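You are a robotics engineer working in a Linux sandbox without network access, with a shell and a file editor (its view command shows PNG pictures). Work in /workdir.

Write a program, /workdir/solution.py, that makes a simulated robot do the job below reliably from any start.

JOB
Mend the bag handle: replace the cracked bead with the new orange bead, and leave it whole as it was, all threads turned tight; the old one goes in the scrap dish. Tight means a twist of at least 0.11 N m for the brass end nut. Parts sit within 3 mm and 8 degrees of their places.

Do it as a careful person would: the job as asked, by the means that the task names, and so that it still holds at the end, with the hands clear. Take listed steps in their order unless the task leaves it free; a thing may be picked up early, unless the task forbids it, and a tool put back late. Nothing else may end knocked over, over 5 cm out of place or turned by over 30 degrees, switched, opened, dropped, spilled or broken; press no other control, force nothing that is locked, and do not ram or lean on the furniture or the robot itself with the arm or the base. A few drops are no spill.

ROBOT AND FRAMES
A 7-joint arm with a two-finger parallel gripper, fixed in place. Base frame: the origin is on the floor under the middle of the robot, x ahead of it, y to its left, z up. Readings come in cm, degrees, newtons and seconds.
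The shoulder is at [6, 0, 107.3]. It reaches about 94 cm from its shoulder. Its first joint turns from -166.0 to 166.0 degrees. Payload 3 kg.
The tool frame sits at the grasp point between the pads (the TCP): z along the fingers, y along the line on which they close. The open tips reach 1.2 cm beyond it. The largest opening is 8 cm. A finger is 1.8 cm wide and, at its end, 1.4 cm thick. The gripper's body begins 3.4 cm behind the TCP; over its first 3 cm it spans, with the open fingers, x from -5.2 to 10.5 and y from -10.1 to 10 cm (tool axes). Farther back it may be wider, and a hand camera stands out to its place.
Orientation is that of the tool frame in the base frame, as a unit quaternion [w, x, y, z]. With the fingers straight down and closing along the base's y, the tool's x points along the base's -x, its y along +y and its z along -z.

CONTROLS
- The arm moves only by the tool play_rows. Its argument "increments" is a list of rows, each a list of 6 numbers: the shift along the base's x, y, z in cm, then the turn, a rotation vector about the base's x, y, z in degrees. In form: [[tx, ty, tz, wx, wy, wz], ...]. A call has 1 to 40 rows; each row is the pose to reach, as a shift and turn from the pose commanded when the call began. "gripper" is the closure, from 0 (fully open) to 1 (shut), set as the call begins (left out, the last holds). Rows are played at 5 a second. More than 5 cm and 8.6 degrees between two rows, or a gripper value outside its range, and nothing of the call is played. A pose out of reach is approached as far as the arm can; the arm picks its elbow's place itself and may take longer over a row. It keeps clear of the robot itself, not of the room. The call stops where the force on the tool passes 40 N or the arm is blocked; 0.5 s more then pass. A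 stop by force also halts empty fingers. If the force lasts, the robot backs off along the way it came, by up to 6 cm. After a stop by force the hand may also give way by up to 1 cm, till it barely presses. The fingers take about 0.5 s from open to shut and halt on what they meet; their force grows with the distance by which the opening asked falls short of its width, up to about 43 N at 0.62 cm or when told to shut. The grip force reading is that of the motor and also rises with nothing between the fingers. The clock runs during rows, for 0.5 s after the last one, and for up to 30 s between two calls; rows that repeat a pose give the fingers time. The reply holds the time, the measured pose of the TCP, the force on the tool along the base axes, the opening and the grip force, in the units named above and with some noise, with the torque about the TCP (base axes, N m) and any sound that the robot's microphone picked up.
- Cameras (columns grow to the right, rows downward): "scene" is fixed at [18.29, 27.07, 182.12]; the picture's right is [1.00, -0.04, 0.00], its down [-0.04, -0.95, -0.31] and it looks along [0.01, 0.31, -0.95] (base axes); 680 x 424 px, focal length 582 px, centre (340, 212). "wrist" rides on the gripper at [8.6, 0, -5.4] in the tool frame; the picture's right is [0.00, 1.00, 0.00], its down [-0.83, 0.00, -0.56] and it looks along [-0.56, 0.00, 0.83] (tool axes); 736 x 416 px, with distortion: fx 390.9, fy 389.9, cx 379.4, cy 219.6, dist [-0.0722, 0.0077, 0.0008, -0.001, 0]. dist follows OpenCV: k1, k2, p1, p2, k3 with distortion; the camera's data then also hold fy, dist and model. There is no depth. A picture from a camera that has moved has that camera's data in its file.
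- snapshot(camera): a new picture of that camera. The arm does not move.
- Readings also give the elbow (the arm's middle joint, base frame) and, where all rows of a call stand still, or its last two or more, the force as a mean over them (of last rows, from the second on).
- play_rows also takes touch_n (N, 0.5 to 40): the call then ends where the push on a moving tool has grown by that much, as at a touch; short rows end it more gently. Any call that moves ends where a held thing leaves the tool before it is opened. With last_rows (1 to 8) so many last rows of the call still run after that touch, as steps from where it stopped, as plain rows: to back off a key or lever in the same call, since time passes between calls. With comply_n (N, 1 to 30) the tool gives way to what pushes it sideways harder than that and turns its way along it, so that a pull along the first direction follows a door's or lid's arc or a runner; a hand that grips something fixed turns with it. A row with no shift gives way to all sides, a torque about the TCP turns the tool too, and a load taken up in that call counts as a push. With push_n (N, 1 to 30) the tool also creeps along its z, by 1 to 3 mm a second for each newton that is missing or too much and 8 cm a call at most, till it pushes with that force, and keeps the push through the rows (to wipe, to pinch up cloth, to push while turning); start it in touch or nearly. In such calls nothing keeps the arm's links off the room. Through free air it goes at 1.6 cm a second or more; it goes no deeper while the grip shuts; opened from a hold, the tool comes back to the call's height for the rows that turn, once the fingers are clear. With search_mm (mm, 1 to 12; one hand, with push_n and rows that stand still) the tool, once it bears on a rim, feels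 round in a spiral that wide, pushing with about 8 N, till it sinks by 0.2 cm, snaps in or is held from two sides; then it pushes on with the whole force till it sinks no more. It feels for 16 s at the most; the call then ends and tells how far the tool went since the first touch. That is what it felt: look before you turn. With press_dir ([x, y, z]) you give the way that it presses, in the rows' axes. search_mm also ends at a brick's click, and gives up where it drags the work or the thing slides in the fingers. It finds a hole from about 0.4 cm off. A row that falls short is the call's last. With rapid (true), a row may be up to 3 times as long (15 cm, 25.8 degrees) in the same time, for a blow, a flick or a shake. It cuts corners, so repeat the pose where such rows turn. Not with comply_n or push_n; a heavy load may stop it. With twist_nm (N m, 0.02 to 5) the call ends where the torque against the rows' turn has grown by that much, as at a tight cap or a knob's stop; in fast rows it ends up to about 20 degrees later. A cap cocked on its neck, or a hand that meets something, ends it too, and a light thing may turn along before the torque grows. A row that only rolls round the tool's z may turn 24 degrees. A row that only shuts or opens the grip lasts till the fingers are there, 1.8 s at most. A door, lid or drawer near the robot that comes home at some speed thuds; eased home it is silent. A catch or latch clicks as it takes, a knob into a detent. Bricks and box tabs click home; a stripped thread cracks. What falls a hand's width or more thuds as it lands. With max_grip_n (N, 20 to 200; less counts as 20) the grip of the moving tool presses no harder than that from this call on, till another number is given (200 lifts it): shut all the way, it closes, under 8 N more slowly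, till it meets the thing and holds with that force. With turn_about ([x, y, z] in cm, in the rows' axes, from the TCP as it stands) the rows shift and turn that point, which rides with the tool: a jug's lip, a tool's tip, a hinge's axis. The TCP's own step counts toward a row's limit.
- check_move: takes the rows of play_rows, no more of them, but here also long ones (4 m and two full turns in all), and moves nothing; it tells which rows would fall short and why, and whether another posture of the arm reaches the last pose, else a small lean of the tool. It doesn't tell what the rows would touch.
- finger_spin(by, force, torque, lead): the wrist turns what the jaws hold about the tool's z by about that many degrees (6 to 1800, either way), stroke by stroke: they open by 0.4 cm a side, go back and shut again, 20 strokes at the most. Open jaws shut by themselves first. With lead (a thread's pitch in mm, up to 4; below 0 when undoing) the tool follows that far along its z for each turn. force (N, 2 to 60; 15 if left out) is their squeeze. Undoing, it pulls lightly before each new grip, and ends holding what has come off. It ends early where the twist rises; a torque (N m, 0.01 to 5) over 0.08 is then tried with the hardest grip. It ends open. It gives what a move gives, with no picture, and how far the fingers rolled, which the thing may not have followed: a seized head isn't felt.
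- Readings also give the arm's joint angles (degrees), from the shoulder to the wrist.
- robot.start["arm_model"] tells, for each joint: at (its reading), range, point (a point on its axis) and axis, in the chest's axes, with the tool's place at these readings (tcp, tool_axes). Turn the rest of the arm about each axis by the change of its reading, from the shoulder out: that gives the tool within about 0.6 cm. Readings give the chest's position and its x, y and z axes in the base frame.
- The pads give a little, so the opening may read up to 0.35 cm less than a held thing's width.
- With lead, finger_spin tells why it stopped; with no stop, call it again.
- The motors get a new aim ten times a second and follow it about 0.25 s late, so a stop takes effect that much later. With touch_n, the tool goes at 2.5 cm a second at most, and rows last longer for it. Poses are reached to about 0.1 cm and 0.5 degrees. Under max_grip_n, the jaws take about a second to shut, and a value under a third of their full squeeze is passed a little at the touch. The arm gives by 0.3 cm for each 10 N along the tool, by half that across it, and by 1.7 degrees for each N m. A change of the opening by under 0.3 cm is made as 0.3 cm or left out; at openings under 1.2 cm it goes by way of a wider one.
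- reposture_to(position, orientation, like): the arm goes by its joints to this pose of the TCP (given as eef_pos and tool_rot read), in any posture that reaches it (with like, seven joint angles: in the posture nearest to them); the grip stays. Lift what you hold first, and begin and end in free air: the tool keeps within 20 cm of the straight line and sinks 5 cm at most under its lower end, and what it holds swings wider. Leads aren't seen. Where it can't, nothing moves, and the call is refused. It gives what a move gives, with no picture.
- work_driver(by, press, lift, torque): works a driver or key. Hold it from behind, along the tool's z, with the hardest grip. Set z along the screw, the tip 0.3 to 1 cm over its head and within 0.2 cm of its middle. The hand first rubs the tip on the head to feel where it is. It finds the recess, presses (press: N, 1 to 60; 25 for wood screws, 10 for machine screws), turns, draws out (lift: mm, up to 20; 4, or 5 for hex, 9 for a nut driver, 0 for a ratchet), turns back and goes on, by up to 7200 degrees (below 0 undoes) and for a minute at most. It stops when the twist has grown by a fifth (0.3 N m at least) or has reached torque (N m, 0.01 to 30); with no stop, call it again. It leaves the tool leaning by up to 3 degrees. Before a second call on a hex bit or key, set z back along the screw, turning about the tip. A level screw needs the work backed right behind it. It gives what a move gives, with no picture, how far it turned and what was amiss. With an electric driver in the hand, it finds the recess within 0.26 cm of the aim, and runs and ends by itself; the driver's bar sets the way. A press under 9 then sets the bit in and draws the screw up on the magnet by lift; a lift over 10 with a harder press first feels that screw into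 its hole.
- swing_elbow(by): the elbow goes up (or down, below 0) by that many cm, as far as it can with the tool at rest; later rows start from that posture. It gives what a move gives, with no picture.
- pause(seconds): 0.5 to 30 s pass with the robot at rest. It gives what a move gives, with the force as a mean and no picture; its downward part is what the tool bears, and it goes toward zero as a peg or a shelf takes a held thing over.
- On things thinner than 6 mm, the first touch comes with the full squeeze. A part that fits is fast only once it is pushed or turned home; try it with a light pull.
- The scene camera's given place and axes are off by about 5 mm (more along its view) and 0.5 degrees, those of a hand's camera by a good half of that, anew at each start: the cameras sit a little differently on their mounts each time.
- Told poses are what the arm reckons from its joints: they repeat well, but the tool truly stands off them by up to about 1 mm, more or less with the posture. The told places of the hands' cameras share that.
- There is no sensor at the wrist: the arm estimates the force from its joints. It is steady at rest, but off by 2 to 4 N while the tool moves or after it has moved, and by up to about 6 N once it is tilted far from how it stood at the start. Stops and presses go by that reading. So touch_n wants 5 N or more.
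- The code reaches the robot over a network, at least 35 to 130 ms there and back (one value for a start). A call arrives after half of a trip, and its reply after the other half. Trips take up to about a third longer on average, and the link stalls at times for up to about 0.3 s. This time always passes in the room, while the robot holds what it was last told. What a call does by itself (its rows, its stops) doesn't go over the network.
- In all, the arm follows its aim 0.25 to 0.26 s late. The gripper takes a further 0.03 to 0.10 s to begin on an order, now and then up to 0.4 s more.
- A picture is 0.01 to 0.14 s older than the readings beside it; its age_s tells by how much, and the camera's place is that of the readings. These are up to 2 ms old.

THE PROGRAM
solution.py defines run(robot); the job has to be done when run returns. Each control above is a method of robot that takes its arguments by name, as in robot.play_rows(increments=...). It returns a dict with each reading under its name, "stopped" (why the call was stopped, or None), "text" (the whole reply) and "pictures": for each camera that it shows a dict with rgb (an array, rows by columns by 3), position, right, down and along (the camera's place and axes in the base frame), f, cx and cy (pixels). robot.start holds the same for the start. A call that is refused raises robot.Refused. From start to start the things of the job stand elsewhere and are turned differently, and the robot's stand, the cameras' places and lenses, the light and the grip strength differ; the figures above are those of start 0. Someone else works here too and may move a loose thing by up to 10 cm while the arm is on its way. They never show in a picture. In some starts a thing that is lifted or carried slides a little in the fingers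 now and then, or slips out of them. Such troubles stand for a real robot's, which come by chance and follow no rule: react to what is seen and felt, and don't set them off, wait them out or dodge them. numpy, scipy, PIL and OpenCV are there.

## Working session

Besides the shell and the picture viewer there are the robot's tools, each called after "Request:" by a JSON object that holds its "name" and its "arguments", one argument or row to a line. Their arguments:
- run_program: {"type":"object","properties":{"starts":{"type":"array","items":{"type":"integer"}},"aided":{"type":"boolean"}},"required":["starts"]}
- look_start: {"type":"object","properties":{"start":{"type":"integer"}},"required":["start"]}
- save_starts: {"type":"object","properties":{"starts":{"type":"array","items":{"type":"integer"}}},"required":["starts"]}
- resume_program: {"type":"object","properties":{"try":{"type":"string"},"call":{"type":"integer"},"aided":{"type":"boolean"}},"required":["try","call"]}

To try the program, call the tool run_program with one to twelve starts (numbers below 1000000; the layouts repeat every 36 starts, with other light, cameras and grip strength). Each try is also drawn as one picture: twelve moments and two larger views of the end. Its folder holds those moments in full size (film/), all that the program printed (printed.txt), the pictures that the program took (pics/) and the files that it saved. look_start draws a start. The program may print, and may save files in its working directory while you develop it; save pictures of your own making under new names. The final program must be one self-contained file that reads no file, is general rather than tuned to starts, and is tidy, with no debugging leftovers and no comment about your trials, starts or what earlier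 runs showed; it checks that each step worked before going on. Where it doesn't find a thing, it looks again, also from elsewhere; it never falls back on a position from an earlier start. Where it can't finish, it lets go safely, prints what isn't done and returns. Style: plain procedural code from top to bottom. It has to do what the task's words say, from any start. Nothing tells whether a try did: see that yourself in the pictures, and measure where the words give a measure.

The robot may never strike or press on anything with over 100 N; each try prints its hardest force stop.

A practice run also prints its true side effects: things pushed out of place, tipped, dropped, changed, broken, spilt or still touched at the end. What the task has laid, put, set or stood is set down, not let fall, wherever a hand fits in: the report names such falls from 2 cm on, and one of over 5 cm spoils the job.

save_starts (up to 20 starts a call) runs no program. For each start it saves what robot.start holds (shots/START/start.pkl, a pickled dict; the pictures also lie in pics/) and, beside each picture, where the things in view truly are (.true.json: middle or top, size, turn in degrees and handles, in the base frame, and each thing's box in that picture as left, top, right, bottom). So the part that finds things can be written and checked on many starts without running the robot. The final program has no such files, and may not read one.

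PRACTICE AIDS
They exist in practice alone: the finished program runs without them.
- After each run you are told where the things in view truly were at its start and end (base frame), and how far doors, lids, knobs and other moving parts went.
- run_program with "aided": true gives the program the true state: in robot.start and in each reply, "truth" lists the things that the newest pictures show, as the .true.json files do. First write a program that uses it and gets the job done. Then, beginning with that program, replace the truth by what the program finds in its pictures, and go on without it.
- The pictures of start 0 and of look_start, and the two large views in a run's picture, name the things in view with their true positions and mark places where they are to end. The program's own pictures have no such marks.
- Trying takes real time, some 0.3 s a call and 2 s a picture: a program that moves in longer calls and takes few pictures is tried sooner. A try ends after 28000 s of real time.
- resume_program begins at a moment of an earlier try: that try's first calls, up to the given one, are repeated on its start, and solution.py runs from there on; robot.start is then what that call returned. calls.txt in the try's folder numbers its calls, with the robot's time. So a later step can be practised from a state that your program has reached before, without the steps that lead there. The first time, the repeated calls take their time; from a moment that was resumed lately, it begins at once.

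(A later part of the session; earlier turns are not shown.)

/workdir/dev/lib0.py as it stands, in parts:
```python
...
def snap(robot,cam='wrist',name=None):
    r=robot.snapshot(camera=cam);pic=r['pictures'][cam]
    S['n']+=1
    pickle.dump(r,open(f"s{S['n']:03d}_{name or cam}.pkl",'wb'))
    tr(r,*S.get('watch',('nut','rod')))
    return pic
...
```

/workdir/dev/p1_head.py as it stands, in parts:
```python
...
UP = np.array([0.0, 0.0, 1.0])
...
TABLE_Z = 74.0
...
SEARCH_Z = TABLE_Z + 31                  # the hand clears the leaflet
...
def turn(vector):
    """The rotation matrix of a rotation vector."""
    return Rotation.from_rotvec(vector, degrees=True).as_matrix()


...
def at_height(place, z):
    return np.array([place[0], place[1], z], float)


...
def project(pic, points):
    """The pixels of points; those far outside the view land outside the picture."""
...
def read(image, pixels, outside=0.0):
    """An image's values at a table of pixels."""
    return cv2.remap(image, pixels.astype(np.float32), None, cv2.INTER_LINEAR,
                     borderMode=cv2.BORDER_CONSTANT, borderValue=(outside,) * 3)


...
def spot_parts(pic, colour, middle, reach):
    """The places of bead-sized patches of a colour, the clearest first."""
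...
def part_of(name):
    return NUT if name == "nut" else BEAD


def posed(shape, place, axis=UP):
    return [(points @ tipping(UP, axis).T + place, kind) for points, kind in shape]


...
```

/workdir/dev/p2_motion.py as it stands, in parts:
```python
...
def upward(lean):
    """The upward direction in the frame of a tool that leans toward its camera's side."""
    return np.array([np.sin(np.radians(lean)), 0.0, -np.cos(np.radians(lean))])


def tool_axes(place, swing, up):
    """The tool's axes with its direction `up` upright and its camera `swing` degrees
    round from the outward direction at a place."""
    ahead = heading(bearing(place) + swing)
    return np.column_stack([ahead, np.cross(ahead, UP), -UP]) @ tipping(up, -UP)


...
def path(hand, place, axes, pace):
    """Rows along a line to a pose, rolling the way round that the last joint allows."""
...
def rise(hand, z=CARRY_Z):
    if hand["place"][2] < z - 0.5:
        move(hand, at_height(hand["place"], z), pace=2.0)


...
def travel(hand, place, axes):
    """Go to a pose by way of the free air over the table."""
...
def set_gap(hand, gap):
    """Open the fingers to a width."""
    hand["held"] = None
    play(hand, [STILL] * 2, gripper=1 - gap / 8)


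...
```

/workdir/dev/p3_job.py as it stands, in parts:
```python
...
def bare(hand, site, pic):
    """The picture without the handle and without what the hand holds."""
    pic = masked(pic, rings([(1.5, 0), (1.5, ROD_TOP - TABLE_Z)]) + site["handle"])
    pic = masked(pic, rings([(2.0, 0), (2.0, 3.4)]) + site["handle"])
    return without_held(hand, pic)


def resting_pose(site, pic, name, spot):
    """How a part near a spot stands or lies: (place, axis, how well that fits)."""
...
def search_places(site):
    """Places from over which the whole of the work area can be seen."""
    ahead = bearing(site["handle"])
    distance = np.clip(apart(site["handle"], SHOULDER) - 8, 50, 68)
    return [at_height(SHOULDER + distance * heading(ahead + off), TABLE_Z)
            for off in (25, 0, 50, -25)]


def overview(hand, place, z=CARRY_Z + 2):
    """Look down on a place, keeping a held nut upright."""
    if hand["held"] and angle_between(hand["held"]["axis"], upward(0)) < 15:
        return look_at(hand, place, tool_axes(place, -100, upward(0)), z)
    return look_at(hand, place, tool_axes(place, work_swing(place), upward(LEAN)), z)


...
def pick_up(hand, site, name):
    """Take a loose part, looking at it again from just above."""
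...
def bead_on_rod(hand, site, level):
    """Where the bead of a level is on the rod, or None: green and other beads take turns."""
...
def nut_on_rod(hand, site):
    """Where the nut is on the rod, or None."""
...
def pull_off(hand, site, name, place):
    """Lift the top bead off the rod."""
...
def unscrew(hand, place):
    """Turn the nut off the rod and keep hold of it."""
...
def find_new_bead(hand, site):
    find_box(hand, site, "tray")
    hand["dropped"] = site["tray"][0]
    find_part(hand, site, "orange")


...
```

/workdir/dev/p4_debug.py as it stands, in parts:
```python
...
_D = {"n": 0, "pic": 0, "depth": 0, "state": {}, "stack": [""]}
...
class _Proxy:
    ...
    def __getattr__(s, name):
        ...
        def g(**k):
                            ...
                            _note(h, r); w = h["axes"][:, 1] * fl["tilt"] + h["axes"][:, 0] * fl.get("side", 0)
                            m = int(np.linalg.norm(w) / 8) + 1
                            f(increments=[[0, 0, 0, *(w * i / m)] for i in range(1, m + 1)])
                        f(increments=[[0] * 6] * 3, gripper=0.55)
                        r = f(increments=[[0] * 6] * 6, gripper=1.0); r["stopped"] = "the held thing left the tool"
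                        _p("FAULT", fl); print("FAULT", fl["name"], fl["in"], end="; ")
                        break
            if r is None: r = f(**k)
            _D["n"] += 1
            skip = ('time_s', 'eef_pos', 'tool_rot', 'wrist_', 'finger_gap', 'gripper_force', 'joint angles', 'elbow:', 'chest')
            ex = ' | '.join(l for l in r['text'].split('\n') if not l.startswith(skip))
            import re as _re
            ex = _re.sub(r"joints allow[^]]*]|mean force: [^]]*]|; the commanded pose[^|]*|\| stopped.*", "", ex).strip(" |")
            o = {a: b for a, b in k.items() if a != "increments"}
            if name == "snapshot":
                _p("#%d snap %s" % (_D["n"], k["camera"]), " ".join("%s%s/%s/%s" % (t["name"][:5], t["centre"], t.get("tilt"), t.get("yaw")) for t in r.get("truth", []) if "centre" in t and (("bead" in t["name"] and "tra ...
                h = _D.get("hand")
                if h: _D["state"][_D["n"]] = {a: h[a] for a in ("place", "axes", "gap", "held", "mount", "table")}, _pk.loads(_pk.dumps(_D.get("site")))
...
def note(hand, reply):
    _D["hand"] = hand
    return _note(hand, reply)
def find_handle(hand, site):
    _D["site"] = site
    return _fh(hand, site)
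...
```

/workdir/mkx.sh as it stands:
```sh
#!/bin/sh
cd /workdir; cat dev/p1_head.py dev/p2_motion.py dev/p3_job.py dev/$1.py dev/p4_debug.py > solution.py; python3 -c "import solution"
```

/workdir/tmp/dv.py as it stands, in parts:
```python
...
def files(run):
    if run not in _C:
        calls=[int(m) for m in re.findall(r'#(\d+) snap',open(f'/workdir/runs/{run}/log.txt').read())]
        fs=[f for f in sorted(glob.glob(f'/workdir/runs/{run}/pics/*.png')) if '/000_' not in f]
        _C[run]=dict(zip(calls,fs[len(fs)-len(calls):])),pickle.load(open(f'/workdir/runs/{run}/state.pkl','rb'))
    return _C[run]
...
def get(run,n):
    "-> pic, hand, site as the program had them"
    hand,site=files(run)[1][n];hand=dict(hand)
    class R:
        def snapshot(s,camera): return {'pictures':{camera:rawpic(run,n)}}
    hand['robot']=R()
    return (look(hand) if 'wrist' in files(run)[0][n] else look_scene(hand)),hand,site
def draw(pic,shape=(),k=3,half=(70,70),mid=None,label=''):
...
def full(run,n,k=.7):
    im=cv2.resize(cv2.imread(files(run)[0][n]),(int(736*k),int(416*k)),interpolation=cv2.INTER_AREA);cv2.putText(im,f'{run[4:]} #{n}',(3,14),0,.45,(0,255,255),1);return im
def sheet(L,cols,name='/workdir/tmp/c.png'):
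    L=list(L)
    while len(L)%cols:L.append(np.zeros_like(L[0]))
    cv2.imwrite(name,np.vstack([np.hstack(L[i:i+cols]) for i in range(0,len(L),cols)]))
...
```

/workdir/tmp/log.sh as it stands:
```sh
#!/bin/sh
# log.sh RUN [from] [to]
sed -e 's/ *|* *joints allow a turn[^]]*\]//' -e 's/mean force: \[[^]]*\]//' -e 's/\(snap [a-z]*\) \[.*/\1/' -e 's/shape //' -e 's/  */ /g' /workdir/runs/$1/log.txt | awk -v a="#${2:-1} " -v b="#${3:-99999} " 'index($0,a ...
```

Request:
{"name": "run_program", "arguments": {
  "starts": [5,29],
  "aided": true
}}

```text
start 5: the program ran to its end; ended at 636 s after 234 calls; force stops 0; side effects: none; picture: runs/025_start5/film.png
truly, at the start (base frame, cm): cream bead middle [45.5, 55.0, 78.3], turned 0.0 degrees; green bead middle [45.5, 55.0, 80.5], turned 0.0 degrees; orange bead middle [13.0, 48.5, 75.6], turned 0.0 degrees; green bead middle [45.5, 55.0, 84.9], turned 0.0 degrees; cream bead middle [45.5, 55.0, 87.1], turned 0.0 degrees; handle rod middle [45.5, 55.0, 81.7], turned 0.0 degrees; brass end nut middle [45.5, 55.0, 89.8], turned 0.0 degrees; cracked bead middle [45.5, 55.0, 82.7], turned 0.0 degrees; scrap dish top [33.9, 56.0, 74.5], turned -81.0 degrees; bead tray middle [17.5, 47.5, 74.5], turned 0.0 degrees; scrap dish middle [33.9, 56.0, 75.3], turned -81.0 degrees
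truly, at the end (base frame, cm): cream bead middle [45.5, 55.0, 78.3], turned 0.0 degrees; green bead middle [45.5, 55.0, 80.5], turned 0.0 degrees; orange bead middle [45.5, 55.0, 82.7], turned -26.0 degrees; green bead middle [45.5, 55.0, 84.9], turned -21.0 degrees; cream bead middle [45.5, 55.0, 87.1], turned -9.0 degrees; handle rod middle [45.5, 55.0, 81.7], turned 0.0 degrees; brass end nut middle [19.6, 49.4, 76.1], turned 154.0 degrees; cracked bead middle [33.7, 56.0, 75.6], turned 11.0 degrees; scrap dish top [33.9, 56.0, 74.5], turned -81.0 degrees; bead tray middle [17.5, 47.5, 74.5], turned 0.0 degrees; scrap dish middle [33.9, 56.0, 75.3], turned -81.0 degrees; bag handle leaflet middle [15.3, 89.7, 87.3], turned 10.0 degrees
#172 Setback in screwing the nut tight: the nut part is not as it was seen.
#182 Setback in screwing the nut tight: the nut part is not as it was seen.
#192 Setback in screwing the nut tight: the nut part is not as it was seen.
#202 Setback in screwing the nut tight: the nut part is not as it was seen.
#212 Setback in screwing the nut tight: the nut part is not as it was seen.
#222 Setback in screwing the nut tight: the nut part is not as it was seen.
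#232 Setback in screwing the nut tight: the nut part is not as it was seen.
Not done: screwing the nut tight, checking the scrap dish.

start 29: the program ran to its end; ended at 720 s after 216 calls; force stops 0; side effects: none; picture: runs/025_start29/film.png
truly, at the start (base frame, cm): cream bead middle [45.5, 70.0, 78.3], turned 0.0 degrees; green bead middle [45.5, 70.0, 80.5], turned 0.0 degrees; orange bead middle [13.0, 63.5, 75.6], turned 0.0 degrees; green bead middle [45.5, 70.0, 84.9], turned 0.0 degrees; cream bead middle [45.5, 70.0, 87.1], turned 0.0 degrees; handle rod middle [45.5, 70.0, 81.7], turned 0.0 degrees; brass end nut middle [45.5, 70.0, 89.8], turned 0.0 degrees; cracked bead middle [45.5, 70.0, 82.7], turned 0.0 degrees; scrap dish top [34.7, 73.3, 74.5], turned 85.0 degrees; bead tray middle [17.5, 62.5, 74.5], turned 0.0 degrees
truly, at the end (base frame, cm): cream bead middle [45.5, 70.0, 78.3], turned 0.0 degrees; green bead middle [45.5, 70.0, 80.5], turned 0.0 degrees; orange bead middle [45.5, 70.0, 82.7], turned -13.0 degrees; green bead middle [45.5, 70.0, 84.9], turned 13.0 degrees; cream bead middle [45.5, 70.0, 87.1], turned -2.0 degrees; handle rod middle [45.5, 70.0, 81.7], turned 0.0 degrees; brass end nut middle [45.5, 70.0, 89.8], turned 163.0 degrees; cracked bead middle [34.1, 72.9, 75.6], turned 22.0 degrees; scrap dish top [34.7, 73.4, 74.5], turned 85.0 degrees; scrap dish middle [34.7, 73.4, 75.3], turned 85.0 degrees; bead tray middle [17.5, 62.5, 74.5], turned 0.0 degrees; bag handle leaflet middle [15.4, 94.1, 87.3], turned -8.0 degrees; repair slip middle [54.5, 93.0, 74.0], turned 7.0 degrees
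The handle is mended, its nut is tight and the cracked bead is in the scrap dish.
```

```bash
cd /workdir && W=170 tmp/log.sh 025_start5 165 172 | grep -v -E "play_r|spot_box"; grep -h -E "resting_pose nut" runs/025_start*/log.txt | sed 's/  */ /g' | sort | uniq | head -8; W=200 tmp/log.sh 025_start29 196 212 | grep -v -E "spot_|swing"; python3 tmp/dv.py 025_start5 167 172
```

```text
 > find_part nut 
 #167 snap wrist orang[45.5,55.0,82.7]/0/-26.0 green[45.5,55.0,84.9]/0/-21.0 cream[45.5,55.0,87.1]/0/-9.0 brass[19.6,49.4,76.1]/0/154.0 crack[33.7,56.0,75.6]/0/11.0
 = spot_parts nut [22.92 49.62 74. ] 2 -> []
 = spot_parts nut [22.92 49.62 74. ] 25 -> [[19.52 49.22 75.5 ], [34.12 56.02 75.5 ]]
 = resting_pose nut [19.52 49.22 75.5 ] -> [[19.6 49.29 75.15], [ 0. -0. 1.], 0.46]
 = find_part -> [[ 0. -0. 1.], {}]
 #168 check every row is in reach
 = roomiest -> [[19.6 49.29 76.03], R(-105,0.0)]
 #172 snap wrist orang[45.5,55.0,82.7]/0/-26.0 green[45.5,55.0,84.9]/0/-21.0 cream[45.5,55.0,87.1]/0/-9.0 brass[19.6,49.4,76.1]/0/154.0 crack[33.7,56.0,75.6]/0/11.0
 = resting_pose nut [19.52 49.22 75.5 ] -> [[19.6 49.29 75.15], [ 0. -0. 1.], 0.46]
 = resting_pose nut [19.53 49.22 75.5 ] -> [[19.72 49.35 75.15], [-0. -0. 1.], 0.49]
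 = resting_pose nut [19.55 49.4 75.5 ] -> [[19.72 49.36 75.15], [-0. -0. 1.], 0.48]
 = resting_pose nut [19.56 49.21 75.5 ] -> [[19.57 49.27 75.15], [ 0. -0. 1.], 0.49]
 = resting_pose nut [19.56 49.22 75.5 ] -> [[19.72 49.35 75.15], [ 0. -0. 1.], 0.49]
 = resting_pose nut [19.56 49.23 75.5 ] -> [[19.7 49.35 75.15], [ 0. -0. 1.], 0.49]
 = resting_pose nut [19.56 49.23 75.5 ] -> [[19.73 49.33 75.15], [-0. -0. 1.], 0.46]
 = resting_pose nut [19.9 50.55 75.5 ] -> [[19.73 49.82 75.53], [ 0.28 0.96 -0.07], 0.67]
 #196 play_r 1 {'max_grip_n': 200} t519 [45.45 69.94 90.18] F [0.2 0.6 0.8] gap 2.02 q [63 68 -8 36 7 77 -2] 
 #197 finger {'by': np.int64(1800), 'force': 15, 'lead': 0.8, 'torque': 0.18} t586 [45.54 70.07 90.11] F [-0.2 -0.6 1.6] gap 3.22 q [58 70 6 31 -6 79 1] fingers rolled: 1079.0 | strokes: 8
 #199 finger {'by': np.float64(1441.0), 'force': 15, 'lead': 0.8, 'torque': 0.18} t649 [45.52 69.99 90.04] F [ 0. -0.8 1. ] gap 3.28 q [ 55 70 16 33 -15 79 -119] fingers rolled: 726.0 | strokes: 8
 #201 finger {'by': np.float64(715.0), 'force': 15, 'lead': 0.8, 'torque': 0.18} t689 [45.56 69.97 89.97] F [-1.3 0. 1.6] gap 2.97 q [ 56 69 14 35 -13 78 -81] STOP the twist at the wrist rose to the t
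 #202 play_r 2 {'gripper': 0.575} t690 [45.56 69.98 89.97] F [-1.4 -0.1 1.6] gap 3.39 q [ 56 69 14 35 -13 78 -81] 
 #203 play_r 2 t691 [45.57 69.97 89.83] F [-1.2 0.3 1.7] gap 3.39 q [ 56 69 14 35 -13 78 -81] 
 #204 finger {'by': np.int64(120), 'force': 15, 'torque': 0.18} t702 [45.56 69.96 89.83] F [1.1 0.2 2.3] gap 3.11 q [ 56 68 13 35 -13 77 -77] STOP the twist at the wrist rose to the torque asked for f
 #205 play_r 2 {'gripper': 0.5} t703 [45.56 69.96 89.83] F [1.2 0.2 2.4] gap 4.0 q [ 56 68 13 35 -13 77 -77] 
 #206 play_r 3 t704 [45.54 69.89 93.61] F [-0.8 -0.6 1.1] gap 4.0 q [ 57 69 13 29 -12 83 -78] 
 > nut_on_rod 
 #207 play_r 4 t706 [41.99 63.59 93.56] F [0.1 0.4 1. ] gap 4.0 q [ 49 42 16 79 -12 62 -74] 
 #208 play_r 12 t709 [41.92 63.55 93.68] F [-0.2 0.2 0.4] gap 4.0 q [59 40 1 79 -1 60 0] 
 #210 play_r 3 t711 [44.55 68.1 93.6 ] F [-2.6 -0.8 2.6] gap 4.0 q [60 54 2 54 -1 71 0] 
 #211 snap wrist orang[45.5,70.0,82.7]/0/-13.0 green[45.5,70.0,84.9]/0/13.0 cream[45.5,70.0,87.1]/0/-2.0 brass[45.5,70.0,89.8]/0/163.0 crack[34.1,72.9,75.6]/0/22.0
 = measure_stack [45.49 69.83 74.02] 5 True -> [[45.47 69.83 74.02], 0.83]
 = tone_at arr(96, 3) -> [ 0.19 0.68 -0.79]
 = measure_part nut [45.47 69.83 88.85] [0. 0. 1.] [0.03, 0.40, 1] [] -> [[45.48 69.83 88.91], [-0. 0. 1.], 0.91]
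 = measure_part nut [45.47 69.83 89.1 ] [0. 0. 1.] [0.03, 0.40, 1] [] -> [[45.48 69.83 88.92], [-0. 0. 1.], 0.91]
 = measure_part nut [45.47 69.83 89.35] [0. 0. 1.] [0.03, 0.40, 1] [] -> [[45.48 69.82 88.92], [-0. 0. 1.], 0.91]
 = nut_on_rod -> [45.48 69.83 88.92]
> check_scrap 
 > is_scrapped 
 > find_box dish 
 #212 play_r 3 t712 [41.89 63.53 93.58] F [0.1 0.6 1.6] gap 4.0 q [59 40 2 79 -1 61 1] 
```

View /workdir/tmp/c.png

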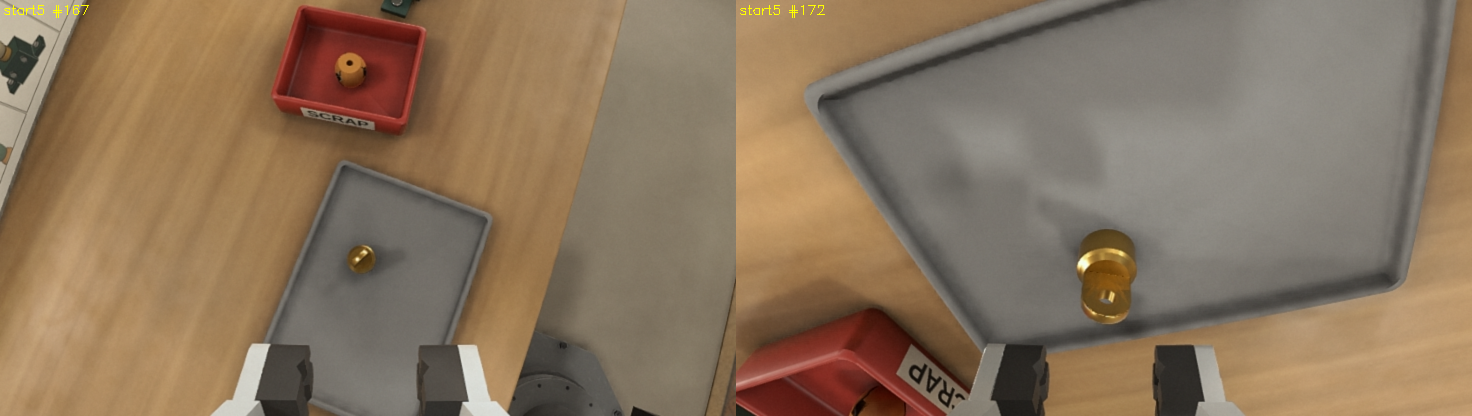

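```bash
cd /workdir && cat > dev/e6.py <<'E'


def run(robot):
    hand = {"robot": robot, "held": None, "mount": np.zeros(6), "table": None}
    site = {"loose": {}}
    note(hand, robot.start)
    rng = np.random.default_rng(int(hand["place"].sum() * 100))
    find_handle(hand, site)
    find_new_bead(hand, site)
    T, ang = site["tray"]
    offs = [(4, 0), (-1, -1), (13.5, -4), (-14, 2), (-15, -3)]
    order = rng.permutation(5)
    for i, (name, level) in enumerate([("nut", 0), ("cream", 4), ("green", 3), ("cracked", 2), ("orange", 0)]):
        if name == "nut": unscrew(hand, nut_on_rod(hand, site))
        elif name == "orange":
            try: pick_up(hand, site, name)
            except Setback: continue
        else: pull_off(hand, site, name, bead_on_rod(hand, site, level))
        spot = T + turn(UP * ang) @ (*offs[order[i]], 0)
        axes = tool_axes(spot, rng.uniform(-200, -90) if name == "nut" else rng.uniform(-250, -110), upward(65 if name == "nut" else -22))
        try:
            travel(hand, at_height(spot, 80.5 if name == "nut" else 78), axes)
        except Setback: pass
        set_gap(hand, 4)
        rise(hand)
    seen = {}
    for place in search_places(site)[:3]:
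        overview(hand, place, SEARCH_Z)
        for t in robot._last.get("truth", []):
            if "centre" in t and t["centre"][2] < 77 and ("bead" in t["name"] or "nut" in t["name"]) and "tray" not in t["name"]: seen[t["name"]] = np.array(t["centre"])
    for name, c in seen.items():
        try:
            overview(hand, at_height(c, TABLE_Z) + rng.normal(size=3) * (1, 1, 0))
        except Setback: pass
E
python3 - <<'E'
p='/workdir/dev/p4_debug.py'; s=open(p).read()
s=s.replace('''            _D["n"] += 1
''','''            _D["n"] += 1; s._last = r
            if name == "snapshot": _D["state"][-_D["n"]] = r.get("truth")
''')
open(p,'w').write(s)
E
./mkx.sh e6
```

```text
(no output)
```

Request:
{"name": "run_program", "arguments": {
  "starts": [13,16,17,18],
  "aided": true
}}

```text
start 13: the program ran to its end; ended at 392 s after 112 calls; force stops 0; side effects: none; picture: runs/026_start13/film.png
truly, at the start (base frame, cm): cream bead middle [45.5, 60.0, 78.3], turned 0.0 degrees; green bead middle [45.5, 60.0, 80.5], turned 0.0 degrees; orange bead middle [13.0, 53.5, 75.6], turned 0.0 degrees; green bead middle [45.5, 60.0, 84.9], turned 0.0 degrees; cream bead middle [45.5, 60.0, 87.1], turned 0.0 degrees; handle rod middle [45.5, 60.0, 81.7], turned 0.0 degrees; brass end nut middle [45.5, 60.0, 89.8], turned 0.0 degrees; cracked bead middle [45.5, 60.0, 82.7], turned 0.0 degrees; scrap dish top [12.5, 67.5, 74.5], turned 0.0 degrees; bead tray middle [17.5, 52.5, 74.5], turned 0.0 degrees
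truly, at the end (base frame, cm): cream bead middle [45.5, 60.0, 78.3], turned 0.0 degrees; green bead middle [45.5, 60.0, 80.5], turned 0.0 degrees; green bead middle [16.9, 50.7, 75.7], turned 114.0 degrees; handle rod middle [45.5, 60.0, 81.7], turned 0.0 degrees; brass end nut middle [24.0, 56.5, 75.3], turned 135.0 degrees; cracked bead middle [32.7, 50.2, 75.2], turned -134.0 degrees; scrap dish top [12.5, 67.5, 74.5], turned 0.0 degrees; bead tray middle [17.6, 52.5, 74.5], turned 0.0 degrees; scrap dish middle [12.5, 67.5, 75.3], turned 0.0 degrees; bag handle leaflet middle [11.9, 88.4, 87.3], turned 9.0 degrees

start 16: the program ran to its end; ended at 404 s after 113 calls; force stops 0; side effects: none; picture: runs/026_start16/film.png
truly, at the start (base frame, cm): cream bead middle [40.5, 65.0, 78.3], turned 0.0 degrees; green bead middle [40.5, 65.0, 80.5], turned 0.0 degrees; orange bead middle [8.0, 58.5, 75.6], turned 0.0 degrees; green bead middle [40.5, 65.0, 84.9], turned 0.0 degrees; cream bead middle [40.5, 65.0, 87.1], turned 0.0 degrees; handle rod middle [40.5, 65.0, 81.7], turned 0.0 degrees; brass end nut middle [40.5, 65.0, 89.8], turned 0.0 degrees; cracked bead middle [40.5, 65.0, 82.7], turned 0.0 degrees; scrap dish top [7.5, 72.5, 74.5], turned 0.0 degrees
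truly, at the end (base frame, cm): cream bead middle [40.5, 65.0, 78.3], turned 0.0 degrees; green bead middle [40.5, 65.0, 80.5], turned 0.0 degrees; orange bead middle [25.3, 54.6, 75.2], turned -58.0 degrees; green bead middle [16.3, 57.4, 75.7], turned 120.0 degrees; cream bead middle [-2.1, 55.7, 75.2], turned -126.0 degrees; handle rod middle [40.5, 65.0, 81.7], turned 0.0 degrees; brass end nut middle [9.2, 60.8, 75.3], turned 42.0 degrees; cracked bead middle [0.6, 59.3, 75.2], turned 167.0 degrees; scrap dish top [7.5, 72.5, 74.5], turned 0.0 degrees; bead tray middle [12.5, 57.5, 74.5], turned 0.0 degrees; scrap dish middle [7.5, 72.5, 75.3], turned 0.0 degrees

start 17: the program ran to its end; ended at 387 s after 112 calls; force stops 0; side effects: none; picture: runs/026_start17/film.png
truly, at the start (base frame, cm): cream bead middle [40.5, 65.0, 78.3], turned 0.0 degrees; green bead middle [40.5, 65.0, 80.5], turned 0.0 degrees; orange bead middle [8.0, 58.5, 75.6], turned 0.0 degrees; green bead middle [40.5, 65.0, 84.9], turned 0.0 degrees; cream bead middle [40.5, 65.0, 87.1], turned 0.0 degrees; handle rod middle [40.5, 65.0, 81.7], turned 0.0 degrees; brass end nut middle [40.5, 65.0, 89.8], turned 0.0 degrees; cracked bead middle [40.5, 65.0, 82.7], turned 0.0 degrees; scrap dish top [7.5, 72.5, 74.5], turned 0.0 degrees; bead tray middle [12.5, 57.5, 74.5], turned 0.0 degrees
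truly, at the end (base frame, cm): green bead middle [40.5, 65.0, 80.5], turned 0.0 degrees; orange bead middle [16.2, 57.8, 75.7], turned 105.0 degrees; green bead middle [26.6, 51.9, 75.2], turned 101.0 degrees; cream bead middle [-1.3, 54.1, 75.2], turned 162.0 degrees; handle rod middle [40.5, 65.0, 81.7], turned 0.0 degrees; brass end nut middle [-11.0, 60.4, 74.8], turned -67.0 degrees; cracked bead middle [11.9, 56.3, 75.7], turned 24.0 degrees; scrap dish top [7.5, 72.5, 74.5], turned 0.0 degrees; bead tray middle [13.7, 57.6, 74.5], turned 0.0 degrees; scrap dish middle [7.5, 72.5, 75.3], turned 0.0 degrees; bag handle leaflet middle [-4.1, 93.5, 87.3], turned 3.0 degrees

start 18: the program ran to its end; ended at 368 s after 94 calls; force stops 0; side effects: none; picture: runs/026_start18/film.png
truly, at the start (base frame, cm): cream bead middle [35.5, 60.0, 78.3], turned 0.0 degrees; green bead middle [35.5, 60.0, 80.5], turned 0.0 degrees; orange bead middle [3.0, 53.5, 75.6], turned 0.0 degrees; green bead middle [35.5, 60.0, 84.9], turned 0.0 degrees; cream bead middle [35.5, 60.0, 87.1], turned 0.0 degrees; handle rod middle [35.5, 60.0, 81.7], turned 0.0 degrees; brass end nut middle [35.5, 60.0, 89.8], turned 0.0 degrees; cracked bead middle [35.5, 60.0, 82.7], turned 0.0 degrees; scrap dish top [2.5, 67.5, 74.5], turned 0.0 degrees; bead tray middle [7.5, 52.5, 74.5], turned 0.0 degrees
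truly, at the end (base frame, cm): cream bead middle [35.5, 60.0, 78.3], turned 0.0 degrees; green bead middle [35.5, 60.0, 80.5], turned 0.0 degrees; orange bead middle [3.0, 53.5, 75.6], turned 0.0 degrees; green bead middle [11.5, 52.6, 75.7], turned -118.0 degrees; cream bead middle [-5.6, 54.9, 75.2], turned -166.0 degrees; handle rod middle [35.5, 60.0, 81.7], turned 0.0 degrees; brass end nut middle [20.3, 50.3, 75.0], turned -11.0 degrees; cracked bead middle [5.7, 52.3, 75.7], turned -136.0 degrees; scrap dish top [2.5, 67.5, 74.5], turned 0.0 degrees; bead tray middle [7.5, 52.5, 74.5], turned 0.0 degrees; scrap dish middle [2.5, 67.5, 75.3], turned 0.0 degrees
#88 d, above, axes)
    ~~~~^^^^^^^^^^^^^^^^^^^
  File "solution.py", line 492, in move
    stopped = play(hand, rows + rows[-1:] if last else rows[:18], **options)
  File "solution.py", line 482, in play
    raise Setback("the arm fell short of a pose")
<run_path>.Setback: the arm fell short of a pose
```

```bash
cd /workdir
W=200 tmp/log.sh 026_start18 80 90 | grep -E "play_r|check|swing" ; python3 - <<'E'
import sys; sys.path.insert(0,'/workdir/tmp')
from dv import *
L=[]
for run in ('026_start13','026_start16','026_start17','026_start18'):
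    ns=sorted(files(run)[0])
    print(run,ns[-9:],[(t['name'][:5],t['tilt']) for t in files(run)[1][-ns[-1]] if 'tilt' in t])
    L+= [full(run,ns[-2 if run[-2:]!='18' else -1],1)]
sheet(L,2)
E
```

```text
 #80 play_r 18 t344 [-2.21 48.22 94.4 ] F [-0.3 3. 0.6] gap 3.43 q [ 65 1 42 142 -61 44 -59] 
 #81 play_r 3 t345 [-3.16 47.81 94.57] F [-0.1 1.7 -0.5] gap 3.43 q [ 66 -1 43 144 -73 42 -54] 
 #83 check every row is in reach
 #84 play_r 4 t347 [ 2.71 53.36 92.63] F [-2.4 1.1 -0.2] gap 3.43 q [ 62 10 38 137 -86 41 -53] 
 #85 play_r 13 {'touch_n': 12} t353 [ 2.61 53.26 80.75] F [0.3 1.3 2.9] gap 3.43 q [ 70 28 30 132 -104 48 -37] 
 #87 play_r 3 t354 [ 2.63 53.29 79. ] F [-0.1 3. 0.4] gap 3.43 q [ 70 31 30 131 -106 49 -35] 
 #88 play_r 6 {'touch_n': 9} t356 [ 2.68 53.34 77.63] F [-0.1 2.4 1.4] gap 3.43 q [ 71 34 29 130 -107 50 -34] STOP stopped in row 4: the force on the tool changed by as much as was asked 
#89 play_r 9 t358 [ 2.66 53.34 92.59] F [ 0.6 0.9 -0.7] gap 3.43 q [ 65 9 35 137 -85 41 -54] 
#90 play_r 6 t360 [ -0.84 52.32 105.04] F [-0.3 -0.2 1.1] gap 3.43 q [ 67 -9 39 136 -55 45 -74] 
026_start13 [88, 98, 100, 102, 104, 106, 108, 110, 112] [('cream', 0), ('green', 0), ('orang', 90), ('green', 90), ('handl', 0), ('brass', 106), ('crack', 90), ('bead ', 0), ('scrap', 0), ('bag h', 0)]
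026_start16 [87, 99, 101, 103, 105, 107, 109, 111, 113] [('orang', 90), ('green', 90), ('cream', 90), ('brass', 106), ('crack', 90), ('bead ', 0), ('scrap', 0)]
026_start17 [86, 98, 100, 102, 104, 106, 108, 110, 112] [('cream', 0), ('green', 0), ('orang', 90), ('green', 90), ('cream', 90), ('brass', 106), ('crack', 90), ('bead ', 0), ('scrap', 0), ('bag h', 0)]
026_start18 [20, 23, 42, 56, 68, 82, 86, 91, 93] [('cream', 0), ('green', 0), ('orang', 0), ('green', 90), ('handl', 0), ('brass', 90), ('bead ', 0), ('scrap', 0)]
```

View /workdir/tmp/c.png

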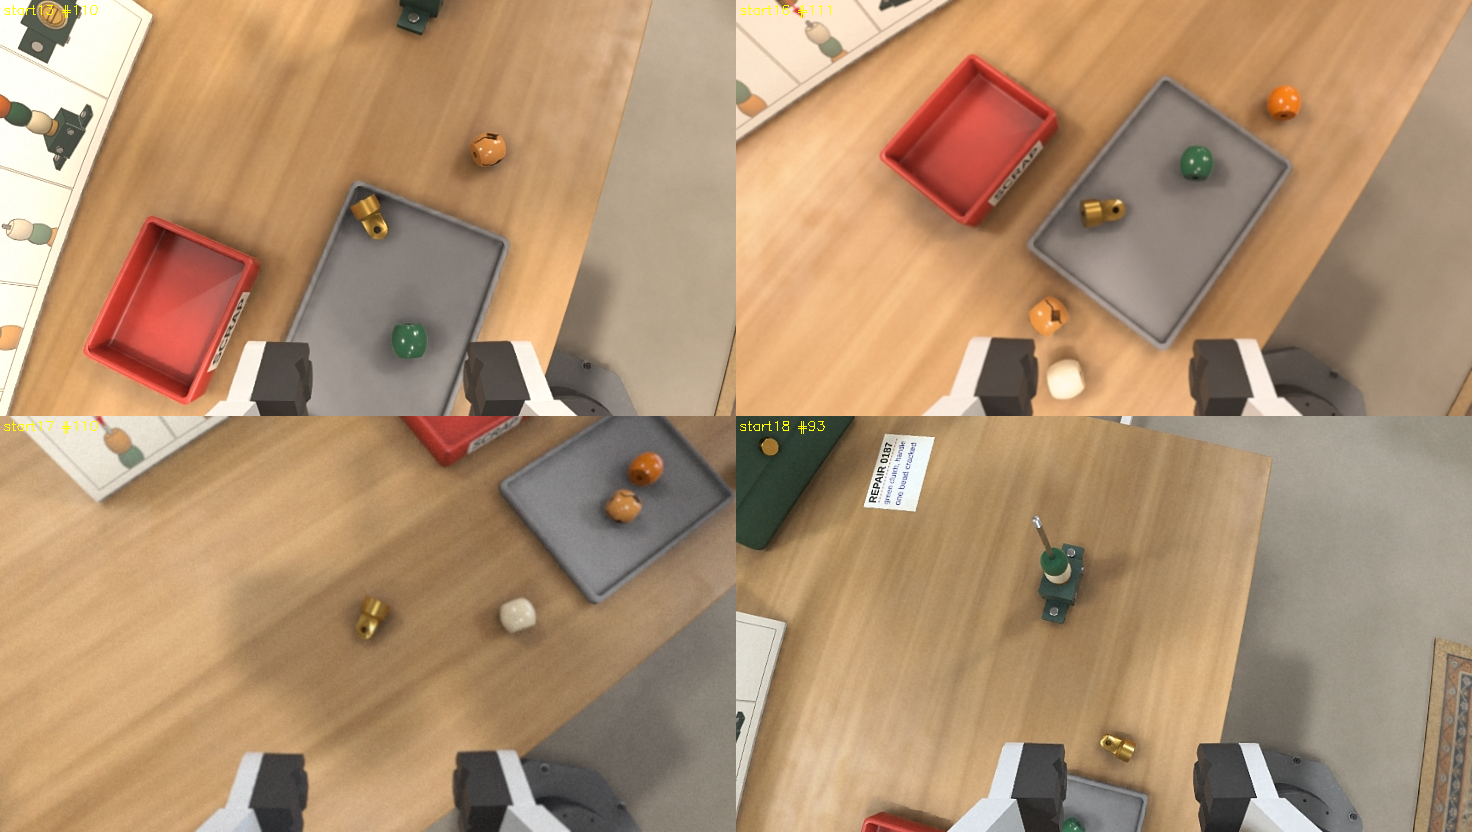

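```bash
cd /workdir && cat > tmp/tl.py <<'E'
import sys; sys.path.insert(0,'/workdir/tmp')
from dv import *
from multiprocessing import Pool
KEY={'brass':'nut','cream':'cream','green':'green','crack':'cracked','orang':'orange'}
def cases(run,maxn=99):
    log=open(f'/workdir/runs/{run}/log.txt').read(); out=[]
    for n in sorted(files(run)[0]):
        if 'wrist' not in files(run)[0][n] or n<15: continue
        hand,site=files(run)[1][n]
        if hand['place'][2]<94 or 'tray' not in site: continue
        line=re.search(r'#%d snap.*'%n,log).group(0)
        T=[(KEY[a],np.array(eval(b)),int(c)) for a,b,c in re.findall(r"(brass|cream|green|crack|orang)[^\[\]]{0,8}(\[[^\]]*\])[/, ]+(\d+)",line)]
        T=[t for t in T if t[1][2]<77]
        if T: out.append((n,T))
    return out[-maxn:]
def job(a):
    cv2.setNumThreads(1)
    run,n,T=a; pic,hand,site=get(run,n); pic=bare(hand,site,pic); R=[]
    for name,c,tilt in T:
        px=project(pic,c)
        if not(40<px[0]<696 and 40<px[1]<376) or pic['hidden'][int(px[1])-25:int(px[1])+25,int(px[0])-25:int(px[0])+25].max()>0: continue
        sp=spot_parts(pic,name,at_height(c,TABLE_Z),2.5)
        if not sp: R.append((run,n,name,tilt,'nospot',0,draw(pic,(),2,(36,36),px,'nospot '+name),hand['place'][2]));continue
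        t=time.process_time(); place,axis,share=resting_pose(site,pic,name,sp[0])
        ok=(axis[2]>.7)==(tilt<45)
        R.append((run,n,name,tilt,'ok' if ok else 'WRONG',share,draw(pic,posed(part_of(name)['shape'],place,axis),2,(36,36),px,'%s%s %.2f'%('' if ok else '!!','U' if axis[2]>.7 else 'L',share)),hand['place'][2]))
    return R
if __name__=='__main__':
    A=[]
    for r in sys.argv[2:]:
        cs=cases(r); cs=cs[-8:] if r[:3]=='026' else cs[::3]
        A+=[(r,n,T) for n,T in cs]
    with Pool(2) as P: R=sum(P.map(job,A),[])
    for name in KEY.values():
        for ly in (0,1):
            S=[r for r in R if r[2]==name and (r[3]>45)==ly]
            if S: print(name,'lying' if ly else 'upright',len(S),'wrong',sum(r[4]=='WRONG' for r in S),'nospot',sum(r[4]=='nospot' for r in S),'shares',np.percentile([r[5] for r in S if r[4]=='ok'] or [0],[0,10,50,100]).round(2))
    sel=sys.argv[1]
    S=[r for r in R if (sel=='bad' and (r[4]!='ok' or r[5]<.45)) or (sel=='lying' and r[3]>45) or r[2]==sel]
    S.sort(key=lambda r:r[2])
    if S: sheet([r[6] for r in S[:84]],12)
E
OMP_NUM_THREADS=1 python3 tmp/tl.py lying 026_start13 026_start16 026_start17 026_start18 025_start5 025_start29 023_start8 023_start11
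```

```text
nut upright 12 wrong 1 nospot 0 shares [0.38 0.4  0.5  0.56]
nut lying 18 wrong 0 nospot 0 shares [0.31 0.37 0.44 0.6 ]
cream upright 5 wrong 0 nospot 0 shares [0.78 0.8  0.86 0.89]
cream lying 13 wrong 0 nospot 0 shares [0.74 0.8  0.92 0.96]
green upright 2 wrong 0 nospot 0 shares [0.59 0.6  0.65 0.71]
green lying 19 wrong 3 nospot 0 shares [0.6  0.65 0.74 0.92]
cracked upright 6 wrong 0 nospot 0 shares [0.72 0.72 0.78 0.83]
cracked lying 17 wrong 0 nospot 0 shares [0.66 0.71 0.82 0.91]
orange upright 14 wrong 0 nospot 0 shares [0.69 0.71 0.76 0.94]
orange lying 16 wrong 3 nospot 0 shares [0.69 0.72 0.85 0.92]
```

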